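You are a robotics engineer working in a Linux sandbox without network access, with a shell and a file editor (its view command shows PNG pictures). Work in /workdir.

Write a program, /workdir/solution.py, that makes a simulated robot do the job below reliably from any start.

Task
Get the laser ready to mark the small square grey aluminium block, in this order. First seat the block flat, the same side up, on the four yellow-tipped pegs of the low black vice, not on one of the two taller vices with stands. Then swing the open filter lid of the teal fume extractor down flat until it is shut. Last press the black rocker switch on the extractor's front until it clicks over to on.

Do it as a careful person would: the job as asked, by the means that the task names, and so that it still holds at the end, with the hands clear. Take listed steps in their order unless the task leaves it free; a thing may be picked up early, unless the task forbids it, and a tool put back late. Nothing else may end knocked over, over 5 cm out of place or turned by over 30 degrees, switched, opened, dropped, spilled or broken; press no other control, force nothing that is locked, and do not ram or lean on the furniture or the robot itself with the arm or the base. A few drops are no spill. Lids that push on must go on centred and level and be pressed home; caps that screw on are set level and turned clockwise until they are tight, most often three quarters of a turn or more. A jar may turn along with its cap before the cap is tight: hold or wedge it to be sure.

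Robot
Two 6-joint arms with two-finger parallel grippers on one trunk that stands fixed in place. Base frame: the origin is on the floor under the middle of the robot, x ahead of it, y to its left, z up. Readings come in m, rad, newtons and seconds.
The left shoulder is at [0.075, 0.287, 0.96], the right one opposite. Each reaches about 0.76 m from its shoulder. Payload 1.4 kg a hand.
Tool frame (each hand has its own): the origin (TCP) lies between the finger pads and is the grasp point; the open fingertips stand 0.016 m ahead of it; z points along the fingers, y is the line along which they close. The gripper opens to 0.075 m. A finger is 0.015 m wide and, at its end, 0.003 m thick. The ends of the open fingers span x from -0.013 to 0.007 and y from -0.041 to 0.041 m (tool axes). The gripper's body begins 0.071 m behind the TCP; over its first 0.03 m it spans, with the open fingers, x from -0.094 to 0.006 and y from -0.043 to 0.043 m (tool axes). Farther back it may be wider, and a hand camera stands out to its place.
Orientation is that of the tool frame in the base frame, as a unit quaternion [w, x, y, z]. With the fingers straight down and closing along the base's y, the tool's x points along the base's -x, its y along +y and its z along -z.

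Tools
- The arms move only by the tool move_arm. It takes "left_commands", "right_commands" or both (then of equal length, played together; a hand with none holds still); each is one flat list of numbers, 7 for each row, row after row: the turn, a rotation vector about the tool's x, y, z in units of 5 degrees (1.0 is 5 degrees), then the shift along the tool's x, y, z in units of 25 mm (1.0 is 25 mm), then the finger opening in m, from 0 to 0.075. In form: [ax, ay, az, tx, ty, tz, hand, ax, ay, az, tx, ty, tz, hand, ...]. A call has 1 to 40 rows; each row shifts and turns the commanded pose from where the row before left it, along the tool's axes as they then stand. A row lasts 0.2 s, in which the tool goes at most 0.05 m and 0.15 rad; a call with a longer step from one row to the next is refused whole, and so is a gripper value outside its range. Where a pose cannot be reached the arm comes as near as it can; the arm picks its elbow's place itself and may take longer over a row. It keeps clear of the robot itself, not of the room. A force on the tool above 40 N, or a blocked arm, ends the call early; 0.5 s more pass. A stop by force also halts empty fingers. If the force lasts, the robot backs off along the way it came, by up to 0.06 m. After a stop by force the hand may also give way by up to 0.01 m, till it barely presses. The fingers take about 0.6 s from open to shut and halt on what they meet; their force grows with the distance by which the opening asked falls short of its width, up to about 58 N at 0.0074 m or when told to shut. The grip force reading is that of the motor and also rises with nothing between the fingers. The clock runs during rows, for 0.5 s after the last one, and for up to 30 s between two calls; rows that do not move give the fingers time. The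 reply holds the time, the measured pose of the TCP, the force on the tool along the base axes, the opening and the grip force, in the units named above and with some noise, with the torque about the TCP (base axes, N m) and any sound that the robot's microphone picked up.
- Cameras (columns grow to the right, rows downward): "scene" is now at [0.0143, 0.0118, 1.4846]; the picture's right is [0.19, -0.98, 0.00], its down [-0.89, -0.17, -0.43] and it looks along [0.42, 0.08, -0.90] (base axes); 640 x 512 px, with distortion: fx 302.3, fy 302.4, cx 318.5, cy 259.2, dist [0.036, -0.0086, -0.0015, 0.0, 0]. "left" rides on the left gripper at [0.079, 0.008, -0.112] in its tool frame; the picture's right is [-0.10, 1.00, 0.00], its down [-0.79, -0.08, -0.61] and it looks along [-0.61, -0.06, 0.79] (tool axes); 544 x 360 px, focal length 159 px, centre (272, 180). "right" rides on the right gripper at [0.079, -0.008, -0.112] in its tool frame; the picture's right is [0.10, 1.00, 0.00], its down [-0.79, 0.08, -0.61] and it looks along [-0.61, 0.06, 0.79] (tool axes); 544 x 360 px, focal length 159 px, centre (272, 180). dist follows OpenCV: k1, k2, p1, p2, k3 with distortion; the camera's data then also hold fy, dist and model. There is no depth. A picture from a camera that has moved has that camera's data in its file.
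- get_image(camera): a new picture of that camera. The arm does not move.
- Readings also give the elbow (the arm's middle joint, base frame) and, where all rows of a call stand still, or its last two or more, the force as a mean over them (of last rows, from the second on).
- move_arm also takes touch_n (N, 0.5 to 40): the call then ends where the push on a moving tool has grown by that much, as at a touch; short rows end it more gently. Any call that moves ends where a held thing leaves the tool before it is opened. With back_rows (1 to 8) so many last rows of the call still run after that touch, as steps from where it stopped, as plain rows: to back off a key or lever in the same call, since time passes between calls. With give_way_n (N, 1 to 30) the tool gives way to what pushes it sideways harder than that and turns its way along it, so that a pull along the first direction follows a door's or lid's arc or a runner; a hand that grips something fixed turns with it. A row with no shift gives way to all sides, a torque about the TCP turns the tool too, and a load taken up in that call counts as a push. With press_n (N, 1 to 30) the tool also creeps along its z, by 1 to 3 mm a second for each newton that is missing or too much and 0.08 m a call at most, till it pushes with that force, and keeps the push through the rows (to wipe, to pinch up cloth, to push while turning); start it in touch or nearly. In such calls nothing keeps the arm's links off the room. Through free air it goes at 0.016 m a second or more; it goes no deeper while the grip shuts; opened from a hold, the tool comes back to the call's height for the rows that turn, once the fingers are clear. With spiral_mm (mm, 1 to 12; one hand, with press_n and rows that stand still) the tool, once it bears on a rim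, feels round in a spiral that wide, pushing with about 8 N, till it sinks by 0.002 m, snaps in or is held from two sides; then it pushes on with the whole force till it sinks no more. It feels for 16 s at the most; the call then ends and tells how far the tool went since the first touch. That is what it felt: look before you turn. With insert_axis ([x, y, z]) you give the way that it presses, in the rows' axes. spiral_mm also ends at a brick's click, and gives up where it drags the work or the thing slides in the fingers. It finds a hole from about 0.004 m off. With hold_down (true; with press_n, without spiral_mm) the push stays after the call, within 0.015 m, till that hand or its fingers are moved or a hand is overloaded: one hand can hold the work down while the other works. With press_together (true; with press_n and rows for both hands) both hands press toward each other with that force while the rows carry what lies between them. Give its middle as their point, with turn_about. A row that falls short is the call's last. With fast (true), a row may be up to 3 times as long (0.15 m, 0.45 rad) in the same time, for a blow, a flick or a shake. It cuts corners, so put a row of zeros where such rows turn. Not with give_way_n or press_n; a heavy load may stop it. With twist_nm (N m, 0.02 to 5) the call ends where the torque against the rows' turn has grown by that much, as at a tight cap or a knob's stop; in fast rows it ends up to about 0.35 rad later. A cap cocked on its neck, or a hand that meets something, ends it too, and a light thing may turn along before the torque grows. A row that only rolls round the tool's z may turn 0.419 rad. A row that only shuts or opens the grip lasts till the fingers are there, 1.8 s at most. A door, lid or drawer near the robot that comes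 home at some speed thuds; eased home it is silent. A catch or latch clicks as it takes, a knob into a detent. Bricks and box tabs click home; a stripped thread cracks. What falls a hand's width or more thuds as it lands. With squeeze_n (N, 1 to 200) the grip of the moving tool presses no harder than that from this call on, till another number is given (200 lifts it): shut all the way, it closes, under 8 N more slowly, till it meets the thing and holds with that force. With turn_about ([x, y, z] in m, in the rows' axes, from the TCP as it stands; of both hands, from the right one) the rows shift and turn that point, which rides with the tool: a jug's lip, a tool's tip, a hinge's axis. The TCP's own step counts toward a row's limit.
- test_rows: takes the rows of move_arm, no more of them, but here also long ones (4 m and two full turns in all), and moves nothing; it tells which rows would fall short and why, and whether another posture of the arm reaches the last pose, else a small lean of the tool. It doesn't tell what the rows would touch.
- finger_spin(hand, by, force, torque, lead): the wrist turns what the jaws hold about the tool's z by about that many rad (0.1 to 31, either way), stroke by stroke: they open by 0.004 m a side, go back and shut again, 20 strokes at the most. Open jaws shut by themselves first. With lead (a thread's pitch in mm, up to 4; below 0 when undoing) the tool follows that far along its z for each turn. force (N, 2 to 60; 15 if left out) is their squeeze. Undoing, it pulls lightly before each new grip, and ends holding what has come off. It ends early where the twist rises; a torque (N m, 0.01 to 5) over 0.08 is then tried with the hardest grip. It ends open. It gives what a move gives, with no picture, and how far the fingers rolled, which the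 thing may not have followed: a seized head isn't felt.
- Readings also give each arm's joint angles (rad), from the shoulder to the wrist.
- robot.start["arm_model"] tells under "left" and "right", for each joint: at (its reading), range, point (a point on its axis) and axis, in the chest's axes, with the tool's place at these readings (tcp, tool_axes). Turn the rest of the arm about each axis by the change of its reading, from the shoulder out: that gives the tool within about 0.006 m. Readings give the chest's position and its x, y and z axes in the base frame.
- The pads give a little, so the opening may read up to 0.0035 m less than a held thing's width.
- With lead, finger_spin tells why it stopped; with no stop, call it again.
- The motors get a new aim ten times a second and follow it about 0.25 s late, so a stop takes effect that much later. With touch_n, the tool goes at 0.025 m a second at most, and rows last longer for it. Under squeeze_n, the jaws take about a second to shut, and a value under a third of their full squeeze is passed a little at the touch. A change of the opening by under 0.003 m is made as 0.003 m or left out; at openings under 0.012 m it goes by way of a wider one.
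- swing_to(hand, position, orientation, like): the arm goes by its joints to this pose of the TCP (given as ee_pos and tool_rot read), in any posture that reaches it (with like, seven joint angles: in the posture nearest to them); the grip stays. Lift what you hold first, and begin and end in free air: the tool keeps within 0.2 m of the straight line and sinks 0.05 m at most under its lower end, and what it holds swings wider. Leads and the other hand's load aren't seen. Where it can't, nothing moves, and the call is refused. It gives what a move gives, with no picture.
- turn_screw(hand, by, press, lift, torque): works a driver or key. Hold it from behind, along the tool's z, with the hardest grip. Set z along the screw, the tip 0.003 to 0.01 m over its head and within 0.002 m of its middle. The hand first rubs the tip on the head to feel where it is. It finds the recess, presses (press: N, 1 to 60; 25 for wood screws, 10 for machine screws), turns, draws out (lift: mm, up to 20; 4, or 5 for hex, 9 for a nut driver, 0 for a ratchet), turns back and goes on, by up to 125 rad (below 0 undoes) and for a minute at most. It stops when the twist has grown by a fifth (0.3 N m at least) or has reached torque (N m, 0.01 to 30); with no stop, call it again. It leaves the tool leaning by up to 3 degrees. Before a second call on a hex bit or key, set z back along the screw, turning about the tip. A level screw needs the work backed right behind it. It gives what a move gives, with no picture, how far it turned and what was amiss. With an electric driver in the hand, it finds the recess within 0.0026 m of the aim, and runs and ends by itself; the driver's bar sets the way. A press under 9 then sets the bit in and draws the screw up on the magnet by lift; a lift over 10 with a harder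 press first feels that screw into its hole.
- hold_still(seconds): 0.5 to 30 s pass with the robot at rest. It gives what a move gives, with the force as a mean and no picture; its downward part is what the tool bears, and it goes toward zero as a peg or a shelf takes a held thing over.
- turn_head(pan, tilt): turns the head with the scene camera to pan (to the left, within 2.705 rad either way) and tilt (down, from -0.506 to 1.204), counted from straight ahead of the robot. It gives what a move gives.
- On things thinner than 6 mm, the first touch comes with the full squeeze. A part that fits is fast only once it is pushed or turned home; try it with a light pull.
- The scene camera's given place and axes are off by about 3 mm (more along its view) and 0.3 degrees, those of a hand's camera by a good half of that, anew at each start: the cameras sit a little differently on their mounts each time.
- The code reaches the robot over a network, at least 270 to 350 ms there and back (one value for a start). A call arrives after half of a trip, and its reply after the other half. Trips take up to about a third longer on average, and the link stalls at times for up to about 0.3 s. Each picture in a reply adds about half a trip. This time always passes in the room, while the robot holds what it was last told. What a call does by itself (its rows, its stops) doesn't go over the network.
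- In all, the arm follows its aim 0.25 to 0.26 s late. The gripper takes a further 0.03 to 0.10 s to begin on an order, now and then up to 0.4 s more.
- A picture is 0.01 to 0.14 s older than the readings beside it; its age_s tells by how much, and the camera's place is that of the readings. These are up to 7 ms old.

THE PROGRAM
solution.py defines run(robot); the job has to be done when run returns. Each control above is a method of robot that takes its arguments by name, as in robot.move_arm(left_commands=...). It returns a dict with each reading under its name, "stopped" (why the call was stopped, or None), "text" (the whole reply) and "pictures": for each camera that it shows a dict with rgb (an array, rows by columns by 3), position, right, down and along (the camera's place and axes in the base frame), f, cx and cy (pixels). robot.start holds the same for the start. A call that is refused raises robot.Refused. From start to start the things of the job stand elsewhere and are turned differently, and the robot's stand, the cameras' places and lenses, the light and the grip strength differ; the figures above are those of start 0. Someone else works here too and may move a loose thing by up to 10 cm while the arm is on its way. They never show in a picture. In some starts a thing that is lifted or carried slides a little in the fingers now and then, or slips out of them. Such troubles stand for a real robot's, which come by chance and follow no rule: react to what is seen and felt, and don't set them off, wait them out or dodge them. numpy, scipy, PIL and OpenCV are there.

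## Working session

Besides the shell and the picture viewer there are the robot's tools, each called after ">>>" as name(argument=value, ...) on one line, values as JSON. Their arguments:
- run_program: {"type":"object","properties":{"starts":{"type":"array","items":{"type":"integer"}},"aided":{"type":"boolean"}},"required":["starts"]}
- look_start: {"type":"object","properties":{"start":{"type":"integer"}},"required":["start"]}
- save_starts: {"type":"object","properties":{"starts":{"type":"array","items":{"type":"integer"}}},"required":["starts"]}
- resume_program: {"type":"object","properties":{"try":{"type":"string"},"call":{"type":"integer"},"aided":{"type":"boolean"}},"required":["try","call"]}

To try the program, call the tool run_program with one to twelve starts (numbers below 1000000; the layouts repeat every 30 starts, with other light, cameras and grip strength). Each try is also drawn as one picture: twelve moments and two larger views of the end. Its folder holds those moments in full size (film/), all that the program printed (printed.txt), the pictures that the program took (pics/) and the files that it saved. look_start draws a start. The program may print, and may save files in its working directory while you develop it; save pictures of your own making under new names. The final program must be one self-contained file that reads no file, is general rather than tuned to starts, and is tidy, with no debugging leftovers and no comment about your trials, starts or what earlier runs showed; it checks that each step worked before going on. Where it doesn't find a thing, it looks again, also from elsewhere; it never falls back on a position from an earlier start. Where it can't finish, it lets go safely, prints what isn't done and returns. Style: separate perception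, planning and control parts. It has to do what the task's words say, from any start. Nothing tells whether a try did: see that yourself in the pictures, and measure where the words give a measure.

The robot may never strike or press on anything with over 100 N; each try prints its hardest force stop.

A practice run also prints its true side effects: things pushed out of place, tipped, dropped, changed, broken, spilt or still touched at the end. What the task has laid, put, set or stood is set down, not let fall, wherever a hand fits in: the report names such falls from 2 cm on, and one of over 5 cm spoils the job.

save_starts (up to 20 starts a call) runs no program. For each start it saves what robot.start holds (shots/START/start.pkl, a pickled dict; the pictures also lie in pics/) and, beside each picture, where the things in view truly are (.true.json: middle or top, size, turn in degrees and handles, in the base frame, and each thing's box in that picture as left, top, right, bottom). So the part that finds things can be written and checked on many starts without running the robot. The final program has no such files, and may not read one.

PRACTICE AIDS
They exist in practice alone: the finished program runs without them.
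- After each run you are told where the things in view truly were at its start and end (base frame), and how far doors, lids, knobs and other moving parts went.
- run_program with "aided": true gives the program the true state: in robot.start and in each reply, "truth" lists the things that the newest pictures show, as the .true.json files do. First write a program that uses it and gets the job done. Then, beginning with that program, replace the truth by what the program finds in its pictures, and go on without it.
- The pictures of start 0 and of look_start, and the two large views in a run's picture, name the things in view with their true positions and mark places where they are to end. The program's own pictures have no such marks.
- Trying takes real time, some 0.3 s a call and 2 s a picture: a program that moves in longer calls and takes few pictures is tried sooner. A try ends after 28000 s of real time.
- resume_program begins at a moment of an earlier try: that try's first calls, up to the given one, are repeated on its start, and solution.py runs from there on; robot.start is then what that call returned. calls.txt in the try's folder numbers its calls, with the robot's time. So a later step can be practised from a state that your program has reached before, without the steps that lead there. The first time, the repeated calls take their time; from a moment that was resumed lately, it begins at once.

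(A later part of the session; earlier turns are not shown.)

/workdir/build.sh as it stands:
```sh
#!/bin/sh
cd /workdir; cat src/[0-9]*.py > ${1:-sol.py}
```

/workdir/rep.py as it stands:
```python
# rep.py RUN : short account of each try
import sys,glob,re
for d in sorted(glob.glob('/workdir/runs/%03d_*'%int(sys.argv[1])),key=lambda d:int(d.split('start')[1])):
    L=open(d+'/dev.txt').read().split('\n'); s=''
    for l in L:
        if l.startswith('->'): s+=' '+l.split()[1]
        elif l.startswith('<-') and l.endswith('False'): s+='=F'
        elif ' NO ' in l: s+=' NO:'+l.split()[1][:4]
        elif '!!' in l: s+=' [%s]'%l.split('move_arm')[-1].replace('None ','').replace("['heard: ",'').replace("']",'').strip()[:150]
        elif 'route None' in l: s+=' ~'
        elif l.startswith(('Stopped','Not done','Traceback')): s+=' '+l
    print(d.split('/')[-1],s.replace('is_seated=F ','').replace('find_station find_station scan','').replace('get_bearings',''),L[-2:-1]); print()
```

>>> run_program(starts=[9,104,118,100,92,107], aided=true)

```text
start 9: the program ran to its end; ended at 218 s after 153 calls; force stops 0; side effects: none; picture: runs/028_start9/film.png
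truly, at the start (base frame, m): aluminium block middle [0.519, 0.314, 0.76], turned 78.0 degrees; flat peg vice pegs top [0.47, 0.174, 0.824], turned -90.0 degrees; extractor filter lid middle [0.62, -0.301, 0.854], turned to 80.0 degrees (shut 0.0, open 88.0); extractor switch middle [0.576, -0.213, 0.804], turned to -12.0 degrees (shut -12.0, open 12.0); white plastic block middle [0.431, 0.418, 0.757], turned -90.0 degrees; lens locker door middle [0.506, 0.467, 0.827], turned to 0.0 degrees (shut 0.0, open 100.0); mouse menu button middle [0.483, -0.204, 0.775], slid to -0.0 (shut 0.0, open 0.001); mouse click button middle [0.486, -0.227, 0.775], slid to -0.0 (shut 0.0, open 0.001); laptop tray middle [0.582, 0.462, 0.985], turned to -0.0 degrees (shut 0.0, open 40.0); tray side clamp middle [0.541, 0.259, 0.976], slid to 0.0 (shut 0.0, open 0.064); wooden stick middle [0.489, -0.132, 0.753], turned -90.0 degrees; long hex key middle [0.504, -0.147, 0.752], turned -90.0 degrees; wireless mouse middle [0.503, -0.214, 0.767], turned -83.0 degrees; short hex key middle [0.517, -0.152, 0.752], turned -90.0 degrees; key strap middle [0.544, -0.347, 1.098]; aluminium lens locker middle [0.573, 0.454, 0.831], turned -90.0 degrees
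truly, at the end (base frame, m): aluminium block middle [0.47, 0.172, 0.848], turned 90.0 degrees; flat peg vice pegs top [0.47, 0.174, 0.824], turned -90.0 degrees; extractor filter lid middle [0.625, -0.268, 0.831], turned to -0.0 degrees (shut 0.0, open 88.0); extractor switch middle [0.578, -0.213, 0.806], turned to 12.0 degrees (shut -12.0, open 12.0); key strap middle [0.544, -0.347, 1.098]; laser key middle [0.522, -0.4, 1.113], turned to -0.0 degrees (shut 0.0, open 90.0); tray side clamp middle [0.541, 0.259, 0.976], slid to 0.0 (shut 0.0, open 0.064); lens locker door middle [0.506, 0.467, 0.827], turned to 0.0 degrees (shut 0.0, open 100.0); laptop tray middle [0.582, 0.462, 0.985], turned to -0.0 degrees (shut 0.0, open 40.0); white plastic block middle [0.431, 0.418, 0.757], turned -90.0 degrees; mouse click button middle [0.486, -0.227, 0.775], slid to -0.0 (shut 0.0, open 0.001); emergency stop middle [0.519, -0.455, 1.116], slid to 0.0 (shut 0.0, open 0.007); mouse wheel middle [0.479, -0.217, 0.772], turned to -0.0 degrees (shut 0.0, open 360.0); mouse menu button middle [0.483, -0.204, 0.775], slid to -0.0 (shut 0.0, open 0.001); wireless mouse middle [0.503, -0.214, 0.767], turned -83.0 degrees; stop screw middle [0.438, 0.222, 0.779], turned -90.0 degrees
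truly, parts that move: extractor filter lid turns from 0 (shut) to 88 (open) degrees: 80 at the start, -0 to 80 on the way, -0 at the end; extractor switch turns from -12 (shut) to 12 (open) degrees: -12 at the start, -12 to 12 on the way, 12 at the end; lens locker door turns from 0 (shut) to 100 (open) degrees: 0 at the start, 0 to 0 on the way, 0 at the end; mouse menu button slides from 0 (shut) to 1 (open) mm: -0 at the start, -0 to -0 on the way, -0 at the end; mouse click button slides from 0 (shut) to 1 (open) mm: -0 at the start, -0 to -0 on the way, -0 at the end; laptop tray turns from 0 (shut) to 40 (open) degrees: -0 at the start, -0 to -0 on the way, -0 at the end; tray side clamp slides from 0 (shut) to 64 (open) mm: 0 at the start, 0 to 0 on the way, 0 at the end; laser key turns from 0 (shut) to 90 (open) degrees: -0 at the start, -0 to -0 on the way, -0 at the end
END cpu 19.8 rss 157

The block is seated, the lid is shut and the extractor is on.

start 104: the program ran to its end; ended at 244 s after 176 calls; force stops 0; side effects: none; picture: runs/028_start104/film.png
truly, at the start (base frame, m): aluminium block middle [0.653, -0.05, 0.76], turned 149.0 degrees; flat peg vice pegs top [0.491, -0.103, 0.824], turned -135.0 degrees; extractor filter lid middle [0.261, -0.545, 0.854], turned to 80.0 degrees (shut 0.0, open 88.0); extractor switch middle [0.292, -0.451, 0.804], turned to -12.0 degrees (shut -12.0, open 12.0); extractor hose middle [0.364, -0.513, 0.902], turned to 0.0 degrees (shut -25.0, open 22.0); lens cap middle [0.46, -0.207, 1.09], turned -135.0 degrees; stop screw middle [0.319, -0.266, 0.779], turned -135.0 degrees; stop screw middle [0.301, -0.247, 0.779], turned -135.0 degrees; mouse menu button middle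 [0.233, -0.38, 0.775], slid to -0.0 (shut 0.0, open 0.001); short hex key middle [0.293, -0.367, 0.752], turned -135.0 degrees; wooden stick middle [0.288, -0.333, 0.753], turned -135.0 degrees; long hex key middle [0.288, -0.354, 0.752], turned -135.0 degrees; mouse click button middle [0.218, -0.398, 0.775], slid to -0.0 (shut 0.0, open 0.001); mouse wheel middle [0.221, -0.386, 0.772], turned to -0.0 degrees (shut 0.0, open 360.0); wireless mouse middle [0.24, -0.401, 0.767], turned -128.0 degrees; stop screw middle [0.282, -0.229, 0.779], turned -135.0 degrees
truly, at the end (base frame, m): aluminium block middle [0.488, -0.102, 0.848], turned 136.0 degrees; flat peg vice pegs top [0.491, -0.103, 0.824], turned -135.0 degrees; extractor filter lid middle [0.287, -0.523, 0.831], turned to -0.0 degrees (shut 0.0, open 88.0); extractor switch middle [0.292, -0.452, 0.806], turned to 12.0 degrees (shut -12.0, open 12.0); extractor hose middle [0.364, -0.513, 0.902], turned to 0.0 degrees (shut -25.0, open 22.0); key strap middle [0.175, -0.523, 1.098]; fume extractor middle [0.357, -0.529, 0.792], turned -140.0 degrees; mouse menu button middle [0.233, -0.38, 0.775], slid to -0.0 (shut 0.0, open 0.001); spare key middle [0.19, -0.56, 1.174], turned -135.0 degrees; mouse click button middle [0.218, -0.398, 0.775], slid to -0.0 (shut 0.0, open 0.001); wireless mouse middle [0.24, -0.401, 0.767], turned -128.0 degrees; mouse wheel middle [0.221, -0.386, 0.772], turned to -0.0 degrees (shut 0.0, open 360.0); short hex key middle [0.293, -0.367, 0.752], turned -135.0 degrees; long hex key middle [0.288, -0.354, 0.752], turned -135.0 degrees; glasses case lid middle [0.503, -0.454, 0.821], turned to -0.0 degrees (shut 0.0, open 95.0); wooden stick middle [0.288, -0.333, 0.753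], turned -135.0 degrees
truly, parts that move: extractor filter lid turns from 0 (shut) to 88 (open) degrees: 80 at the start, -0 to 80 on the way, -0 at the end; extractor switch turns from -12 (shut) to 12 (open) degrees: -12 at the start, -12 to 12 on the way, 12 at the end; extractor hose turns from -25 (shut) to 22 (open) degrees: 0 at the start, 0 to 0 on the way, 0 at the end; mouse menu button slides from 0 (shut) to 1 (open) mm: -0 at the start, -0 to -0 on the way, -0 at the end; mouse click button slides from 0 (shut) to 1 (open) mm: -0 at the start, -0 to -0 on the way, -0 at the end; mouse wheel turns from 0 (shut) to 360 (open) degrees: -0 at the start, -0 to -0 on the way, -0 at the end; laser key turns from 0 (shut) to 90 (open) degrees: -0 at the start, -0 to -0 on the way, -0 at the end; emergency stop slides from 0 (shut) to 7 (open) mm: 0 at the start, 0 to 0 on the way, 0 at the end
END cpu 29.0 rss 161

The block is seated, the lid is shut and the extractor is on.

start 118: the program ran to its end; ended at 283 s after 162 calls; force stops 0; side effects: none; picture: runs/028_start118/film.png
truly, at the start (base frame, m): aluminium block middle [0.579, -0.183, 0.76], turned -52.0 degrees; flat peg vice pegs top [0.455, -0.209, 0.824], turned -135.0 degrees; extractor filter lid middle [0.225, -0.651, 0.854], turned to 80.0 degrees (shut 0.0, open 88.0); extractor switch middle [0.257, -0.557, 0.804], turned to -12.0 degrees (shut -12.0, open 12.0); stop screw middle [0.247, -0.335, 0.779], turned -135.0 degrees; stop screw middle [0.265, -0.354, 0.779], turned -135.0 degrees; lens cap middle [0.425, -0.313, 1.09], turned -135.0 degrees; stop screw middle [0.283, -0.372, 0.779], turned -135.0 degrees; flat peg vice screw middle [0.422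, -0.243, 0.802], turned to 0.0 degrees (shut 0.0, open 360.0); flat peg vice jaw middle [0.441, -0.223, 0.811], slid to -0.0 (shut -0.018, open 0.002); flat peg vice middle [0.454, -0.211, 0.811], turned -135.0 degrees; wooden stick middle [0.253, -0.439, 0.753], turned -135.0 degrees; pale blue plastic mat middle [0.424, -0.299, 0.751], turned -135.0 degrees; long hex key middle [0.252, -0.46, 0.752], turned -135.0 degrees; white backing tile middle [0.458, -0.308, 0.78], turned -135.0 degrees; mouse menu button middle [0.198, -0.486, 0.775], slid to -0.0 (shut 0.0, open 0.001)
truly, at the end (base frame, m): aluminium block middle [0.456, -0.21, 0.848], turned -45.0 degrees; flat peg vice pegs top [0.455, -0.209, 0.824], turned -135.0 degrees; extractor filter lid middle [0.251, -0.629, 0.831], turned to -0.0 degrees (shut 0.0, open 88.0); extractor switch middle [0.257, -0.558, 0.806], turned to 12.0 degrees (shut -12.0, open 12.0); key strap middle [0.14, -0.629, 1.098]; laser key middle [0.086, -0.652, 1.113], turned to -0.0 degrees (shut 0.0, open 90.0); emergency stop middle [0.045, -0.689, 1.116], slid to 0.0 (shut 0.0, open 0.007); mouse click button middle [0.183, -0.504, 0.775], slid to -0.0 (shut 0.0, open 0.001); mouse menu button middle [0.198, -0.486, 0.775], slid to -0.0 (shut 0.0, open 0.001); mouse wheel middle [0.186, -0.492, 0.772], turned to -0.0 degrees (shut 0.0, open 360.0); laser source button middle [0.015, -0.742, 1.117], slid to -0.0 (shut 0.0, open 0.003); sheet clamp bar middle [0.075, -0.742, 1.166], turned -137.0 degrees; extractor hose middle [0.329, -0.619, 0.902], turned to 0.0 degrees (shut -25.0, open 22.0); wireless mouse middle [0.205, -0.507, 0.767], turned -128.0 degrees; long hex key middle [0.252, -0.46, 0.752], turned -135.0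 degrees; wooden stick middle [0.253, -0.439, 0.753], turned -135.0 degrees
truly, parts that move: extractor filter lid turns from 0 (shut) to 88 (open) degrees: 80 at the start, -0 to 80 on the way, -0 at the end; extractor switch turns from -12 (shut) to 12 (open) degrees: -12 at the start, -12 to 12 on the way, 12 at the end; flat peg vice screw turns from 0 (shut) to 360 (open) degrees: 0 at the start, 0 to 0 on the way, -0 at the end; flat peg vice jaw slides from -18 (shut) to 2 (open) mm: -0 at the start, -0 to -0 on the way, 0 at the end; mouse menu button slides from 0 (shut) to 1 (open) mm: -0 at the start, -0 to -0 on the way, -0 at the end; extractor hose turns from -25 (shut) to 22 (open) degrees: 0 at the start, 0 to 0 on the way, 0 at the end; laser key turns from 0 (shut) to 90 (open) degrees: -0 at the start, -0 to -0 on the way, -0 at the end; mouse wheel turns from 0 (shut) to 360 (open) degrees: -0 at the start, -0 to -0 on the way, -0 at the end
END cpu 30.3 rss 206

The block is seated, the lid is shut and the extractor is on.

start 100: the program ran to its end; ended at 265 s after 184 calls; force stops 0; side effects: none; picture: runs/028_start100/film.png
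truly, at the start (base frame, m): aluminium block middle [0.366, 0.314, 0.76], turned 180.0 degrees; flat peg vice pegs top [0.37, 0.174, 0.824], turned -90.0 degrees; extractor filter lid middle [0.52, -0.301, 0.854], turned to 80.0 degrees (shut 0.0, open 88.0); extractor switch middle [0.476, -0.213, 0.804], turned to -12.0 degrees (shut -12.0, open 12.0); tray side clamp middle [0.441, 0.259, 0.976], slid to 0.0 (shut 0.0, open 0.064); key strap middle [0.444, -0.346, 1.098]; mouse menu button middle [0.383, -0.204, 0.775], slid to -0.0 (shut 0.0, open 0.001); mouse click button middle [0.386, -0.227, 0.775], slid to -0.0 (shut 0.0, open 0.001); stop screw middle [0.338, 0.222, 0.779], turned -90.0 degrees; flat peg vice middle [0.37, 0.172, 0.811], turned -90.0 degrees; wireless mouse middle [0.403, -0.214, 0.767], turned -83.0 degrees; flat peg vice jaw middle [0.37, 0.154, 0.811], slid to -0.0 (shut -0.018, open 0.002); laptop tray middle [0.482, 0.462, 0.985], turned to -0.0 degrees (shut 0.0, open 40.0); extractor hose middle [0.57, -0.206, 0.902], turned to 0.0 degrees (shut -25.0, open 22.0); long hex key middle [0.404, -0.147, 0.752], turned -90.0 degrees; wooden stick middle [0.389, -0.132, 0.753], turned -90.0 degrees
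truly, at the end (base frame, m): aluminium block middle [0.37, 0.173, 0.848], turned -179.0 degrees; flat peg vice pegs top [0.37, 0.174, 0.824], turned -90.0 degrees; extractor filter lid middle [0.523, -0.267, 0.831], turned to -0.0 degrees (shut 0.0, open 88.0); extractor switch middle [0.476, -0.213, 0.806], turned to 12.0 degrees (shut -12.0, open 12.0); tray side clamp middle [0.441, 0.259, 0.976], slid to 0.0 (shut 0.0, open 0.064); key strap middle [0.444, -0.346, 1.098]; laser key middle [0.422, -0.4, 1.113], turned to -0.0 degrees (shut 0.0, open 90.0); laptop tray middle [0.482, 0.462, 0.985], turned to -0.0 degrees (shut 0.0, open 40.0); emergency stop middle [0.419, -0.455, 1.116], slid to 0.0 (shut 0.0, open 0.007); lens cap middle [0.422, 0.079, 1.09], turned -90.0 degrees; mouse click button middle [0.386, -0.227, 0.775], slid to -0.0 (shut 0.0, open 0.001); mouse wheel middle [0.379, -0.217, 0.772], turned to -0.0 degrees (shut 0.0, open 360.0); mouse menu button middle [0.383, -0.204, 0.775], slid to -0.0 (shut 0.0, open 0.001); wireless mouse middle [0.403, -0.214, 0.767], turned -83.0 degrees; spare key middle [0.481, -0.362, 1.174], turned -91.0 degrees; flat peg vice middle [0.37, 0.172, 0.811], turned -90.0 degrees
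truly, parts that move: extractor filter lid turns from 0 (shut) to 88 (open) degrees: 80 at the start, -0 to 80 on the way, -0 at the end; extractor switch turns from -12 (shut) to 12 (open) degrees: -12 at the start, -12 to 12 on the way, 12 at the end; tray side clamp slides from 0 (shut) to 64 (open) mm: 0 at the start, 0 to 0 on the way, 0 at the end; mouse menu button slides from 0 (shut) to 1 (open) mm: -0 at the start, -0 to -0 on the way, -0 at the end; mouse click button slides from 0 (shut) to 1 (open) mm: -0 at the start, -0 to -0 on the way, -0 at the end; flat peg vice jaw slides from -18 (shut) to 2 (open) mm: -0 at the start, -0 to -0 on the way, 0 at the end; laptop tray turns from 0 (shut) to 40 (open) degrees: -0 at the start, -0 to -0 on the way, -0 at the end; extractor hose turns from -25 (shut) to 22 (open) degrees: 0 at the start, 0 to 0 on the way, -0 at the end
END cpu 27.5 rss 153

The block is seated, the lid is shut and the extractor is on.

start 92: the program ran to its end; ended at 214 s after 148 calls; force stops 0; side effects: none; picture: runs/028_start92/film.png
truly, at the start (base frame, m): aluminium block middle [0.507, 0.371, 0.76], turned 6.0 degrees; flat peg vice pegs top [0.47, 0.224, 0.824], turned -90.0 degrees; extractor filter lid middle [0.62, -0.251, 0.854], turned to 80.0 degrees (shut 0.0, open 88.0); white plastic block middle [0.431, 0.468, 0.757], turned -90.0 degrees; lens locker door middle [0.506, 0.517, 0.827], turned to 0.0 degrees (shut 0.0, open 100.0); tray side clamp middle [0.541, 0.309, 0.976], slid to 0.0 (shut 0.0, open 0.064); laptop tray middle [0.582, 0.512, 0.985], turned to -0.0 degrees (shut 0.0, open 40.0); mouse menu button middle [0.483, -0.154, 0.775], slid to -0.0 (shut 0.0, open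 0.001); flat peg vice middle [0.47, 0.222, 0.811], turned -90.0 degrees; mouse click button middle [0.486, -0.177, 0.775], slid to -0.0 (shut 0.0, open 0.001); key strap middle [0.544, -0.297, 1.098]; flat peg vice jaw middle [0.47, 0.204, 0.811], slid to -0.0 (shut -0.018, open 0.002); wooden stick middle [0.489, -0.082, 0.753], turned -90.0 degrees; aluminium lens locker middle [0.573, 0.504, 0.831], turned -90.0 degrees; wireless mouse middle [0.503, -0.164, 0.767], turned -83.0 degrees; long hex key middle [0.504, -0.097, 0.752], turned -90.0 degrees
truly, at the end (base frame, m): aluminium block middle [0.473, 0.223, 0.848], turned 0.0 degrees; flat peg vice pegs top [0.47, 0.224, 0.824], turned -90.0 degrees; extractor filter lid middle [0.623, -0.217, 0.831], turned to -0.0 degrees (shut 0.0, open 88.0); extractor switch middle [0.576, -0.163, 0.806], turned to 12.0 degrees (shut -12.0, open 12.0); key strap middle [0.544, -0.297, 1.098]; laser key middle [0.522, -0.35, 1.113], turned to -0.0 degrees (shut 0.0, open 90.0); tray side clamp middle [0.541, 0.309, 0.976], slid to 0.0 (shut 0.0, open 0.064); emergency stop middle [0.519, -0.405, 1.116], slid to 0.0 (shut 0.0, open 0.007); white plastic block middle [0.431, 0.468, 0.757], turned -90.0 degrees; lens locker door middle [0.506, 0.517, 0.827], turned to 0.0 degrees (shut 0.0, open 100.0); mouse click button middle [0.486, -0.177, 0.775], slid to -0.0 (shut 0.0, open 0.001); mouse wheel middle [0.479, -0.167, 0.772], turned to -0.0 degrees (shut 0.0, open 360.0); mouse menu button middle [0.483, -0.154, 0.775], slid to -0.0 (shut 0.0, open 0.001); laptop tray middle [0.582, 0.512, 0.985], turned to -0.0 degrees (shut 0.0, open 40.0); wireless mouse middle [0.503, -0.164, 0.767], turned -83.0 degrees; stop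 screw middle [0.438, 0.272, 0.779], turned -90.0 degrees
truly, parts that move: extractor filter lid turns from 0 (shut) to 88 (open) degrees: 80 at the start, -0 to 80 on the way, -0 at the end; lens locker door turns from 0 (shut) to 100 (open) degrees: 0 at the start, 0 to 0 on the way, 0 at the end; tray side clamp slides from 0 (shut) to 64 (open) mm: 0 at the start, 0 to 0 on the way, 0 at the end; laptop tray turns from 0 (shut) to 40 (open) degrees: -0 at the start, -0 to -0 on the way, -0 at the end; mouse menu button slides from 0 (shut) to 1 (open) mm: -0 at the start, -0 to -0 on the way, -0 at the end; mouse click button slides from 0 (shut) to 1 (open) mm: -0 at the start, -0 to -0 on the way, -0 at the end; flat peg vice jaw slides from -18 (shut) to 2 (open) mm: -0 at the start, -0 to -0 on the way, 0 at the end; laser key turns from 0 (shut) to 90 (open) degrees: -0 at the start, -0 to -0 on the way, -0 at the end
END cpu 19.5 rss 153

The block is seated, the lid is shut and the extractor is on.

start 107: the program ran to its end; ended at 231 s after 154 calls; force stops 0; side effects: none; picture: runs/028_start107/film.png
truly, at the start (base frame, m): aluminium block middle [0.345, 0.386, 0.76], turned 166.0 degrees; flat peg vice pegs top [0.42, 0.224, 0.824], turned -90.0 degrees; extractor filter lid middle [0.57, -0.251, 0.854], turned to 80.0 degrees (shut 0.0, open 88.0); extractor switch middle [0.526, -0.163, 0.804], turned to -12.0 degrees (shut -12.0, open 12.0); mouse menu button middle [0.433, -0.154, 0.775], slid to -0.0 (shut 0.0, open 0.001); mouse click button middle [0.436, -0.177, 0.775], slid to -0.0 (shut 0.0, open 0.001); flat peg vice screw middle [0.42, 0.177, 0.802], turned to 0.0 degrees (shut 0.0, open 360.0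); flat peg vice jaw middle [0.42, 0.204, 0.811], slid to -0.0 (shut -0.018, open 0.002); key strap middle [0.494, -0.297, 1.098]; wireless mouse middle [0.453, -0.164, 0.767], turned -83.0 degrees; wooden stick middle [0.439, -0.082, 0.753], turned -90.0 degrees; flat peg vice middle [0.42, 0.222, 0.811], turned -90.0 degrees; long hex key middle [0.454, -0.097, 0.752], turned -90.0 degrees; laser key middle [0.472, -0.35, 1.113], turned to -0.0 degrees (shut 0.0, open 90.0); white backing tile middle [0.492, 0.156, 0.78], turned -90.0 degrees; tray side clamp middle [0.491, 0.309, 0.976], slid to 0.0 (shut 0.0, open 0.064)
truly, at the end (base frame, m): aluminium block middle [0.422, 0.223, 0.848], turned -179.0 degrees; flat peg vice pegs top [0.42, 0.224, 0.824], turned -90.0 degrees; extractor filter lid middle [0.574, -0.217, 0.831], turned to -0.0 degrees (shut 0.0, open 88.0); extractor switch middle [0.527, -0.163, 0.806], turned to 12.0 degrees (shut -12.0, open 12.0); key strap middle [0.494, -0.297, 1.098]; laser key middle [0.472, -0.35, 1.113], turned to -0.0 degrees (shut 0.0, open 90.0); tray side clamp middle [0.491, 0.309, 0.976], slid to 0.0 (shut 0.0, open 0.064); emergency stop middle [0.469, -0.405, 1.116], slid to 0.0 (shut 0.0, open 0.007); lens locker door middle [0.456, 0.517, 0.827], turned to 0.0 degrees (shut 0.0, open 100.0); laptop tray middle [0.532, 0.512, 0.985], turned to -0.0 degrees (shut 0.0, open 40.0); mouse click button middle [0.436, -0.177, 0.775], slid to -0.0 (shut 0.0, open 0.001); mouse wheel middle [0.429, -0.167, 0.772], turned to -0.0 degrees (shut 0.0, open 360.0); mouse menu button middle [0.433, -0.154, 0.775], slid to -0.0 (shut 0.0, open 0.001); white plastic block middle [0.381, 0.468, 0.757], turned -90.0 degrees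; wireless mouse middle [0.453, -0.164, 0.767], turned -83.0 degrees; spare key middle [0.531, -0.312, 1.174], turned -91.0 degrees
truly, parts that move: extractor filter lid turns from 0 (shut) to 88 (open) degrees: 80 at the start, -0 to 80 on the way, -0 at the end; extractor switch turns from -12 (shut) to 12 (open) degrees: -12 at the start, -12 to 12 on the way, 12 at the end; mouse menu button slides from 0 (shut) to 1 (open) mm: -0 at the start, -0 to -0 on the way, -0 at the end; mouse click button slides from 0 (shut) to 1 (open) mm: -0 at the start, -0 to -0 on the way, -0 at the end; flat peg vice screw turns from 0 (shut) to 360 (open) degrees: 0 at the start, 0 to 0 on the way, -0 at the end; flat peg vice jaw slides from -18 (shut) to 2 (open) mm: -0 at the start, -0 to -0 on the way, 0 at the end; laser key turns from 0 (shut) to 90 (open) degrees: -0 at the start, -0 to -0 on the way, -0 at the end; tray side clamp slides from 0 (shut) to 64 (open) mm: 0 at the start, 0 to 0 on the way, 0 at the end
END cpu 22.9 rss 163

The block is seated, the lid is shut and the extractor is on.
```

```bash
cd /workdir && python rep.py 28
```

```text
028_start9   seat_block find_block scan pick_up close_in put_down lower_block find_block is_seated shut_lid swing_lid swing_lid [click] switch_on press_rocker [click] check_block let_go ['END cpu 19.8 rss 157']

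028_start92   seat_block find_block scan pick_up close_in put_down lower_block find_block is_seated shut_lid swing_lid swing_lid [click] switch_on press_rocker [click] check_block let_go ['END cpu 19.5 rss 153']

028_start100   seat_block find_block scan pick_up close_in [stopped in row 1 (left hand): the held thing left the tool; the commanded pose is now the measured one ['stopped in row 1 (left hand): the held thing ] SLIP find_block ~ ~ pick_up close_in put_down ~ lower_block find_block is_seated shut_lid swing_lid swing_lid [click] switch_on press_rocker [click] check_block let_go ['END cpu 27.5 rss 153']

028_start104   seat_block find_block scan pick_up close_in NO:alum=F=F find_block pick_up close_in put_down lower_block find_block is_seated shut_lid swing_lid swing_lid swing_lid [click] switch_on press_rocker [click] check_block ~ ~ ~ ~ ~ let_go ['END cpu 29.0 rss 161']

028_start107   seat_block find_block scan pick_up close_in put_down lower_block find_block is_seated shut_lid swing_lid swing_lid [click] switch_on NO:fume press_rocker [click] check_block let_go ['END cpu 22.9 rss 163']

028_start118   NO:fume NO:fume NO:fume NO:fume seat_block find_block scan NO:alum pick_up close_in put_down lower_block find_block is_seated shut_lid swing_lid ~ swing_lid [click] switch_on press_rocker [click] check_block let_go ['END cpu 30.3 rss 206']
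```

View /workdir/runs/028_start92/film.png

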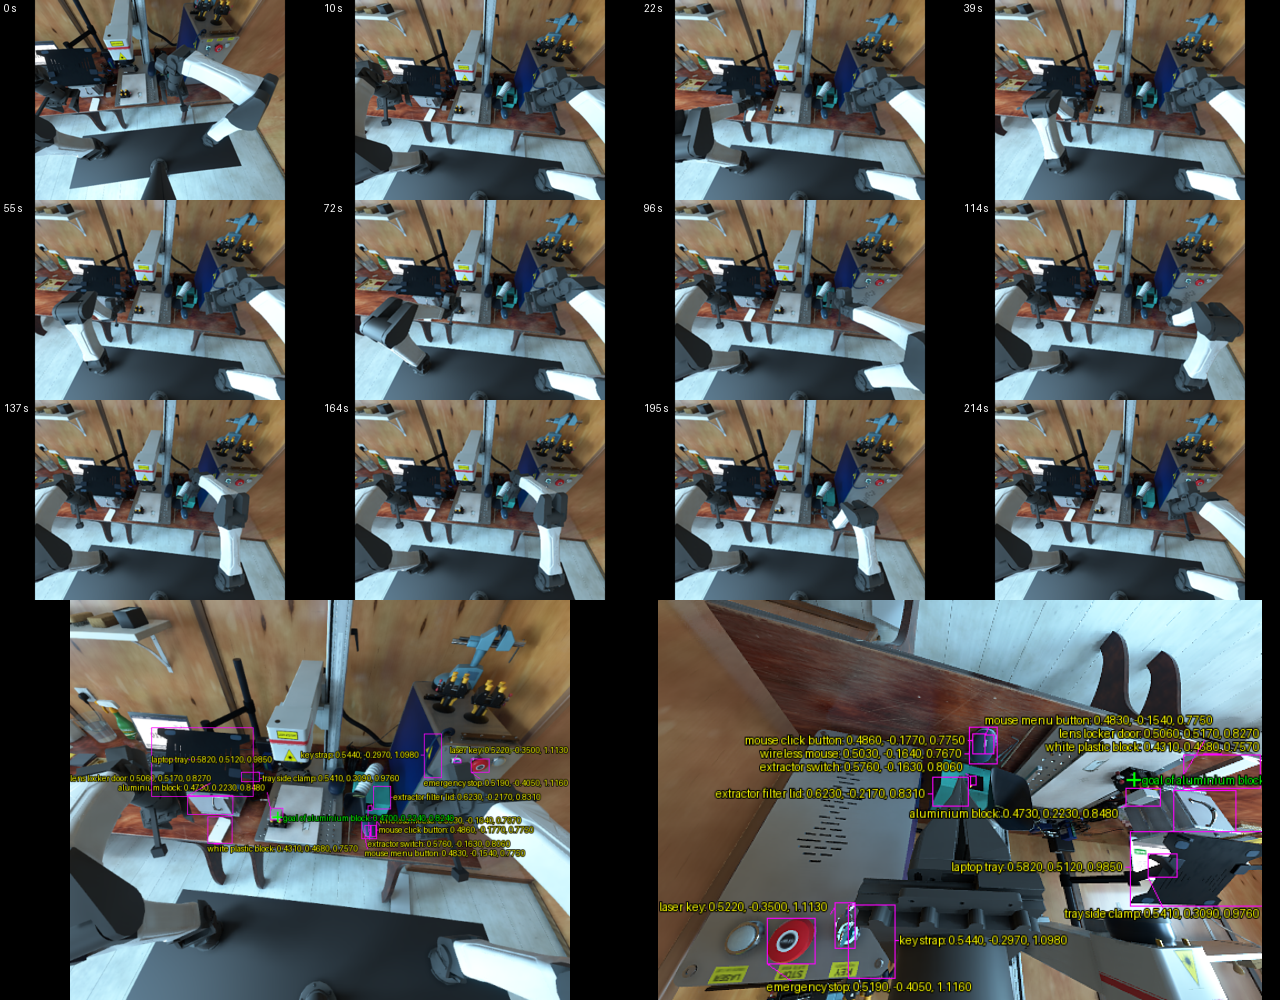

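```bash
cd /workdir && grep -n -A26 "^<- close_in True" runs/028_start100/dev.txt | head -60 | cut -c1-210; echo; grep -A14 "^-> check_block" runs/028_start104/dev.txt | cut -c1-200; echo; grep -B3 -A12 "NO  alum" runs/028_start104/dev.txt | cut -c1-200
```

```text
40:<- close_in True
41-  30 l rows 3 tool [363.3 310.3 772.5] lag [-0.1 -0.1  0.5] [ 0.3 -0.   0. ] F [-1.2, 0.1, 0.2] w 39.2/52N
42-  34 l crept 4 calls to [363.3 310.3 777.5] miss [-3.  -0.2 -2. ] [ 0.   0.7 -0. ] F [1.7, 0.2, -3.3]
43-   !! 38 move_arm stopped in row 1 (left hand): the held thing left the tool; the commanded pose is now the measured one ['stopped in row 1 (left hand): the held thing left the tool; the commanded pose is no
44--> SLIP [361.3 310.2 782.8] [361.3 310.2 759.8]
45--> find_block cpu 8.5
46-     grip cost 2.4 pitch 40 op 63 slope 21
47-     grip cost 34171.0 pitch 66 op 57 slope 51
48-     route None room [10.8 38.2]
49-     route None room [10.8 38.2]
50-     route 3 room [10.8 38.2]
51-  42 PIC hand oriented True sup [0.83 0.66] len [326.  15.] corr [-2.5 -0.8 -1. ] [ 0.3 -0.7 -0.2]
52-       ok  aluminium block q 1.72 sup 0.91 len 48 at [359.6 314.2 759.9] yaw -1.9 tilt 4.8 | off [ 1.6 -2.8] yaw -0.9 
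53-<- find_block left
54--> pick_up cpu 12.0
55-     grip cost 2.7 pitch 40 op 65 slope 11
56-     route 2 room [37.8 21.7]
57--> close_in cpu 12.9
58-  44 PIC hand oriented True sup [0.71 0.89] len [158.   9.] corr [1.3 1.7 0.8] [-0.3  0.6  0. ]
59-       ok  aluminium block q 1.73 sup 0.91 len 53 at [359.1 313.7 760.6] yaw -1.2 tilt 0.8 | off [ 1.1 -3.3] yaw -0.2 
60-  51 l crept 7 calls to [349.7 314.4 792.8] miss [-0.8 -1.   0. ] [0.  0.1 0.1] F [-2.6, 0.5, -1.0]
61-  52 PIC hand oriented True sup [0.69 0.9 ] len [141.  22.] corr [0.5 0.6 0.7] [-0.1  0.2  0.2]
62-       ok  aluminium block q 1.79 sup 0.95 len 52 at [359.5 313.5 760.3] yaw -1.0 tilt 0.8 | off [ 1.5 -3.5] yaw 0.0 
63-  58 l crept 6 calls to [354.5 313.8 771. ] miss [-1.6 -0.5 -1.1] [ 0.3  0.4 -0. ] F [-1.5, -0.2, 3.0]
64-  59 PIC hand oriented True sup [0.6  0.75] len [117.  18.] corr [ 0.8 -0.4 -0.1] [-0.1 -0.1 -0.1]
65-       ok  aluminium block q 1.75 sup 0.93 len 53 at [360.  313.1 760.1] yaw -0.8 tilt 0.5 | off [ 2.  -3.9] yaw 0.2 
66:<- close_in True
67-  60 l rows 3 tool [356.1 314.1 770.8] lag [-1.7  0.8 -0.3] [ 0.2  0.  -0.2] F [-0.2, -0.9, 0.9] w 39.2/53N
68-  64 l crept 4 calls to [356.1 314.1 775.8] miss [-3.7  0.6 -1.4] [-0.   0.6 -0.1] F [0.0, -1.0, 1.3]
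69-  71 l crept 7 calls to [344.8 315.6 814.2] miss [-0.6 -0.2  0.6] [ 0.   0.1 -0.1] F [3.5, -0.8, -2.3]
70-  72 PIC hand oriented True sup [0.69 0.88] len [170.  10.] corr [-1.  -1.1 -1.1] [ 0.2 -0.2  0.1]
71-       held q 1.00 sup 0.95 len 37 slid [0.  2.4 0.3] [ 0.3 -0.3  0.5] sd [ 0.8  1.2 14.6] at [348.3 315.9 802.9] tilt 4.7 | off [ 1.3 -4.1 -0.1]
72-<- pick_up True
73--> put_down cpu 13.8
74-     route None room [22.5 23.3]
75-     route 3 room [22.5 23.3]
76-  73 l rows 14 tool [333.2 170.1 888.5] lag [-4.1  3.3 -4.9] [0.1 0.5 0.6] F [-1.9, 1.2, -1.5] w 39.2/52N
77--> lower_block cpu 15.4
78-  74 PIC hand oriented True sup [0.81 0.73] len [236.  24.] corr [-0.8  3.3  0.5] [-0.  -0.1  0.6]
79-       ok  low vice q 1.38 sup 0.73 len 64 at [370.3 169.8 838. ] yaw -0.2 tilt 0.0 | off [ 0.3 -4.2] yaw -0.2 
80-       held q 1.00 sup 0.93 len 37 slid [-0.9 -0.   1.1] [-0.  -0.4 -0.1] sd [ 0.8  1.2 14.8] at [338.  175.7 877.8] tilt 0.8 | off [ 1.  -3.3 -0.2]
81-  84 l crept 10 calls to [364.7 167.5 874.3] miss [-0.9  0.4 -0.4] [ 0.   0.2 -0.1] F [-2.1, 1.7, -0.9]
82-  85 PIC hand oriented True sup [0.78 0.74] len [158.  28.] corr [ 0.7 -1.7  0.1] [ 0.1 -0.2 -0.1]
83-       ok  low vice q 1.46 sup 0.78 len 76 at [370.7 170.  837.9] yaw 0.1 tilt 0.0 | off [ 0.7 -4. ] yaw 0.1 
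84-       held q 1.00 sup 0.96 len 36 slid [-0.1  0.4  0.1] [ 0.  -0.1 -0.1] sd [ 0.8  1.2 14.3] at [370.  168.8 862.7] tilt 0.3 | off [ 2.  -3.2 -0.3]
85-  90 l crept 5 calls to [365.1 167.3 865.2] miss [ 0.3 -0.1 -0.8] [-0.2  0.   0.1] F [-1.2, 0.6, 0.3]
86-  91 PIC hand oriented True sup [0.78 0.73] len [149.  28.] corr [-0.6  0.8 -0.3] [ 0.1 -0.1  0. ]
87-       ok  low vice q 1.41 sup 0.75 len 70 at [370.7 169.6 837.8] yaw 0.1 tilt 0.0 | off [ 0.7 -4.4] yaw 0.1 
88-       held q 1.00 sup 0.90 len 37 slid [ 0.2 -0.3 -0.1] [-0.2 -0.2 -0. ] sd [ 0.8  1.3 16.1] at [370.2 170.6 852.7] tilt 0.4 | off [ 1.2 -3.4 -0.3]
89-  94 l crept 3 calls to [365.3 167.2 858.2] miss [0.9 0.2 0.8] [-0.  -0.3 -0. ] F [-4.7, 2.5, 0.6]
90-  95 PIC hand oriented True sup [0.73 0.73] len [146.  28.] corr [ 0.1 -0.2  0.4] [-0.1  0.1 -0. ]
91-       ok  low vice q 1.54 sup 0.82 len 55 at [370.8 169.7 837.8] yaw 0.0 tilt 0.0 | off [ 0.8 -4.3] yaw 0.0 
92-       held q 1.00 sup 0.92 len 37 slid [-0.2  0.   0.4] [-0.1  0.2 -0.1] sd [ 0.8  1.3 15.2] at [372.1 169.7 848. ] tilt 0.2 | off [ 2.1 -3.3 -0. ]

-> check_block cpu 21.7
     route None room [12.9 68.8]
     route None room [12.9 68.8]
     route None room [12.9 68.8]
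     route None room [12.9 44.6]
     route None room [12.9 44.6]
     route 3 room [12.9 44.6]
 174 r rows 22 tool [ 302.1 -439.7  997.7] lag [-0.7 -0.4 -2.1] [0.2 0.2 0.4] F [-3.0, 1.4, -3.2] w 0.0/41N
 176 PIC scene oriented True sup [0.82 0.96] len [336.  28.] corr [0.3 1.  0.2] [ 0.1 -0.1  0.2]
       ok  aluminium block q 1.50 sup 0.79 len 27 at [ 487.5 -106.3  847.7] yaw -44.9 tilt 1.1 | off [-0.5 -4.3] yaw -0.9 
The block is seated, the lid is shut and the extractor is on.
-> let_go cpu 29.0
END cpu 29.0 rss 161

  13 l rows 7 tool [596.2 -16.5 787.6] lag [-1.3  2.2  4.6] [0.3 0.1 0.1] F [-4.9, 3.2, 1.2] w 59.0/0N
-> close_in cpu 7.3
  14 PIC hand oriented True sup [0.53 0.  ] len [91.  0.] corr [ 1.  -0.2  0.1] [0.  0.1 0. ]
       NO  aluminium block q 0.41 sup 0.22 len 41 at [651.5 -54.5 759.9] yaw -31.3 tilt 0.0 | off [ 25.5 -38.5] yaw -1.3 
       ok  aluminium block q 1.71 sup 0.95 len 52 at [624.4 -19.1 759.9] yaw -29.2 tilt 0.0 | off [-1.6 -3.1] yaw 0.8 next [0.94 0.9 ]
<- close_in False
  18 l crept 4 calls to [597.3 -16.6 792.7] miss [-1.1  0.6 -3.1] [ 0.   0.4 -0.1] F [4.1, -2.5, -2.5]
  22 l crept 4 calls to [598.  -18.6 783.4] miss [ 0.1 -1.   3. ] [ 0.  -0.2  0.1] F [-3.2, 1.9, 1.0]
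<- pick_up False
-> find_block cpu 8.3
     grip cost 2.7 pitch 55 op 66 slope 40
     grip cost 13061.0 pitch 64 op 50 slope 72
     route 2 room [ 2.8 48.7]
  23 l rows 10 tool [567.8  38.2 868.7] lag [ -2.2   1.3 -12.4] [ 0.4  1.  -0.9] F [1.1, -0.5, -2.3] w 59.0/0N
  24 PIC hand oriented True sup [0.75 0.8 ] len [208.  28.] corr [-0.6 -0.2 -0.7] [-0.1 -0.1 -0. ]
       ok  aluminium block q 1.46 sup 0.78 len 43 at [625.4 -19.5 759.9] yaw -29.2 tilt 0.0 | off [-0.6 -3.5] yaw 0.8 
```

```bash
cd /workdir && ./build.sh solution.py && cp solution.py cand_029.py && python -c "import solution" && grep -n -i -E "open\(|pickle|truth|devhook|print\(|debug|todo|trial|start [0-9]" solution.py; echo used: $( (ls runs | sed 's/.*start//; s/_.*//'; ls shots) | sort -n | uniq | tr '\n' ' '); python -c "
import random; r=random.SystemRandom(); print([(lambda s:(s,s%30))(r.randrange(1000,999999)) for _ in range(6)])"
```

```text
1882:            print('Stopped: %s. Not done: %s.' % (trouble, undone))
1885:        print('The block is seated, the lid is shut and the extractor is on.')
1889:        print('Not done: draw the hands back (%s).' % trouble)
used: 0 1 2 3 4 5 6 7 8 9 10 11 12 13 14 15 16 17 18 19 20 21 22 23 24 25 26 27 28 29 31 39 92 100 104 107 118
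[(445916, 26), (482541, 21), (188510, 20), (953846, 26), (885562, 22), (174413, 23)]
```

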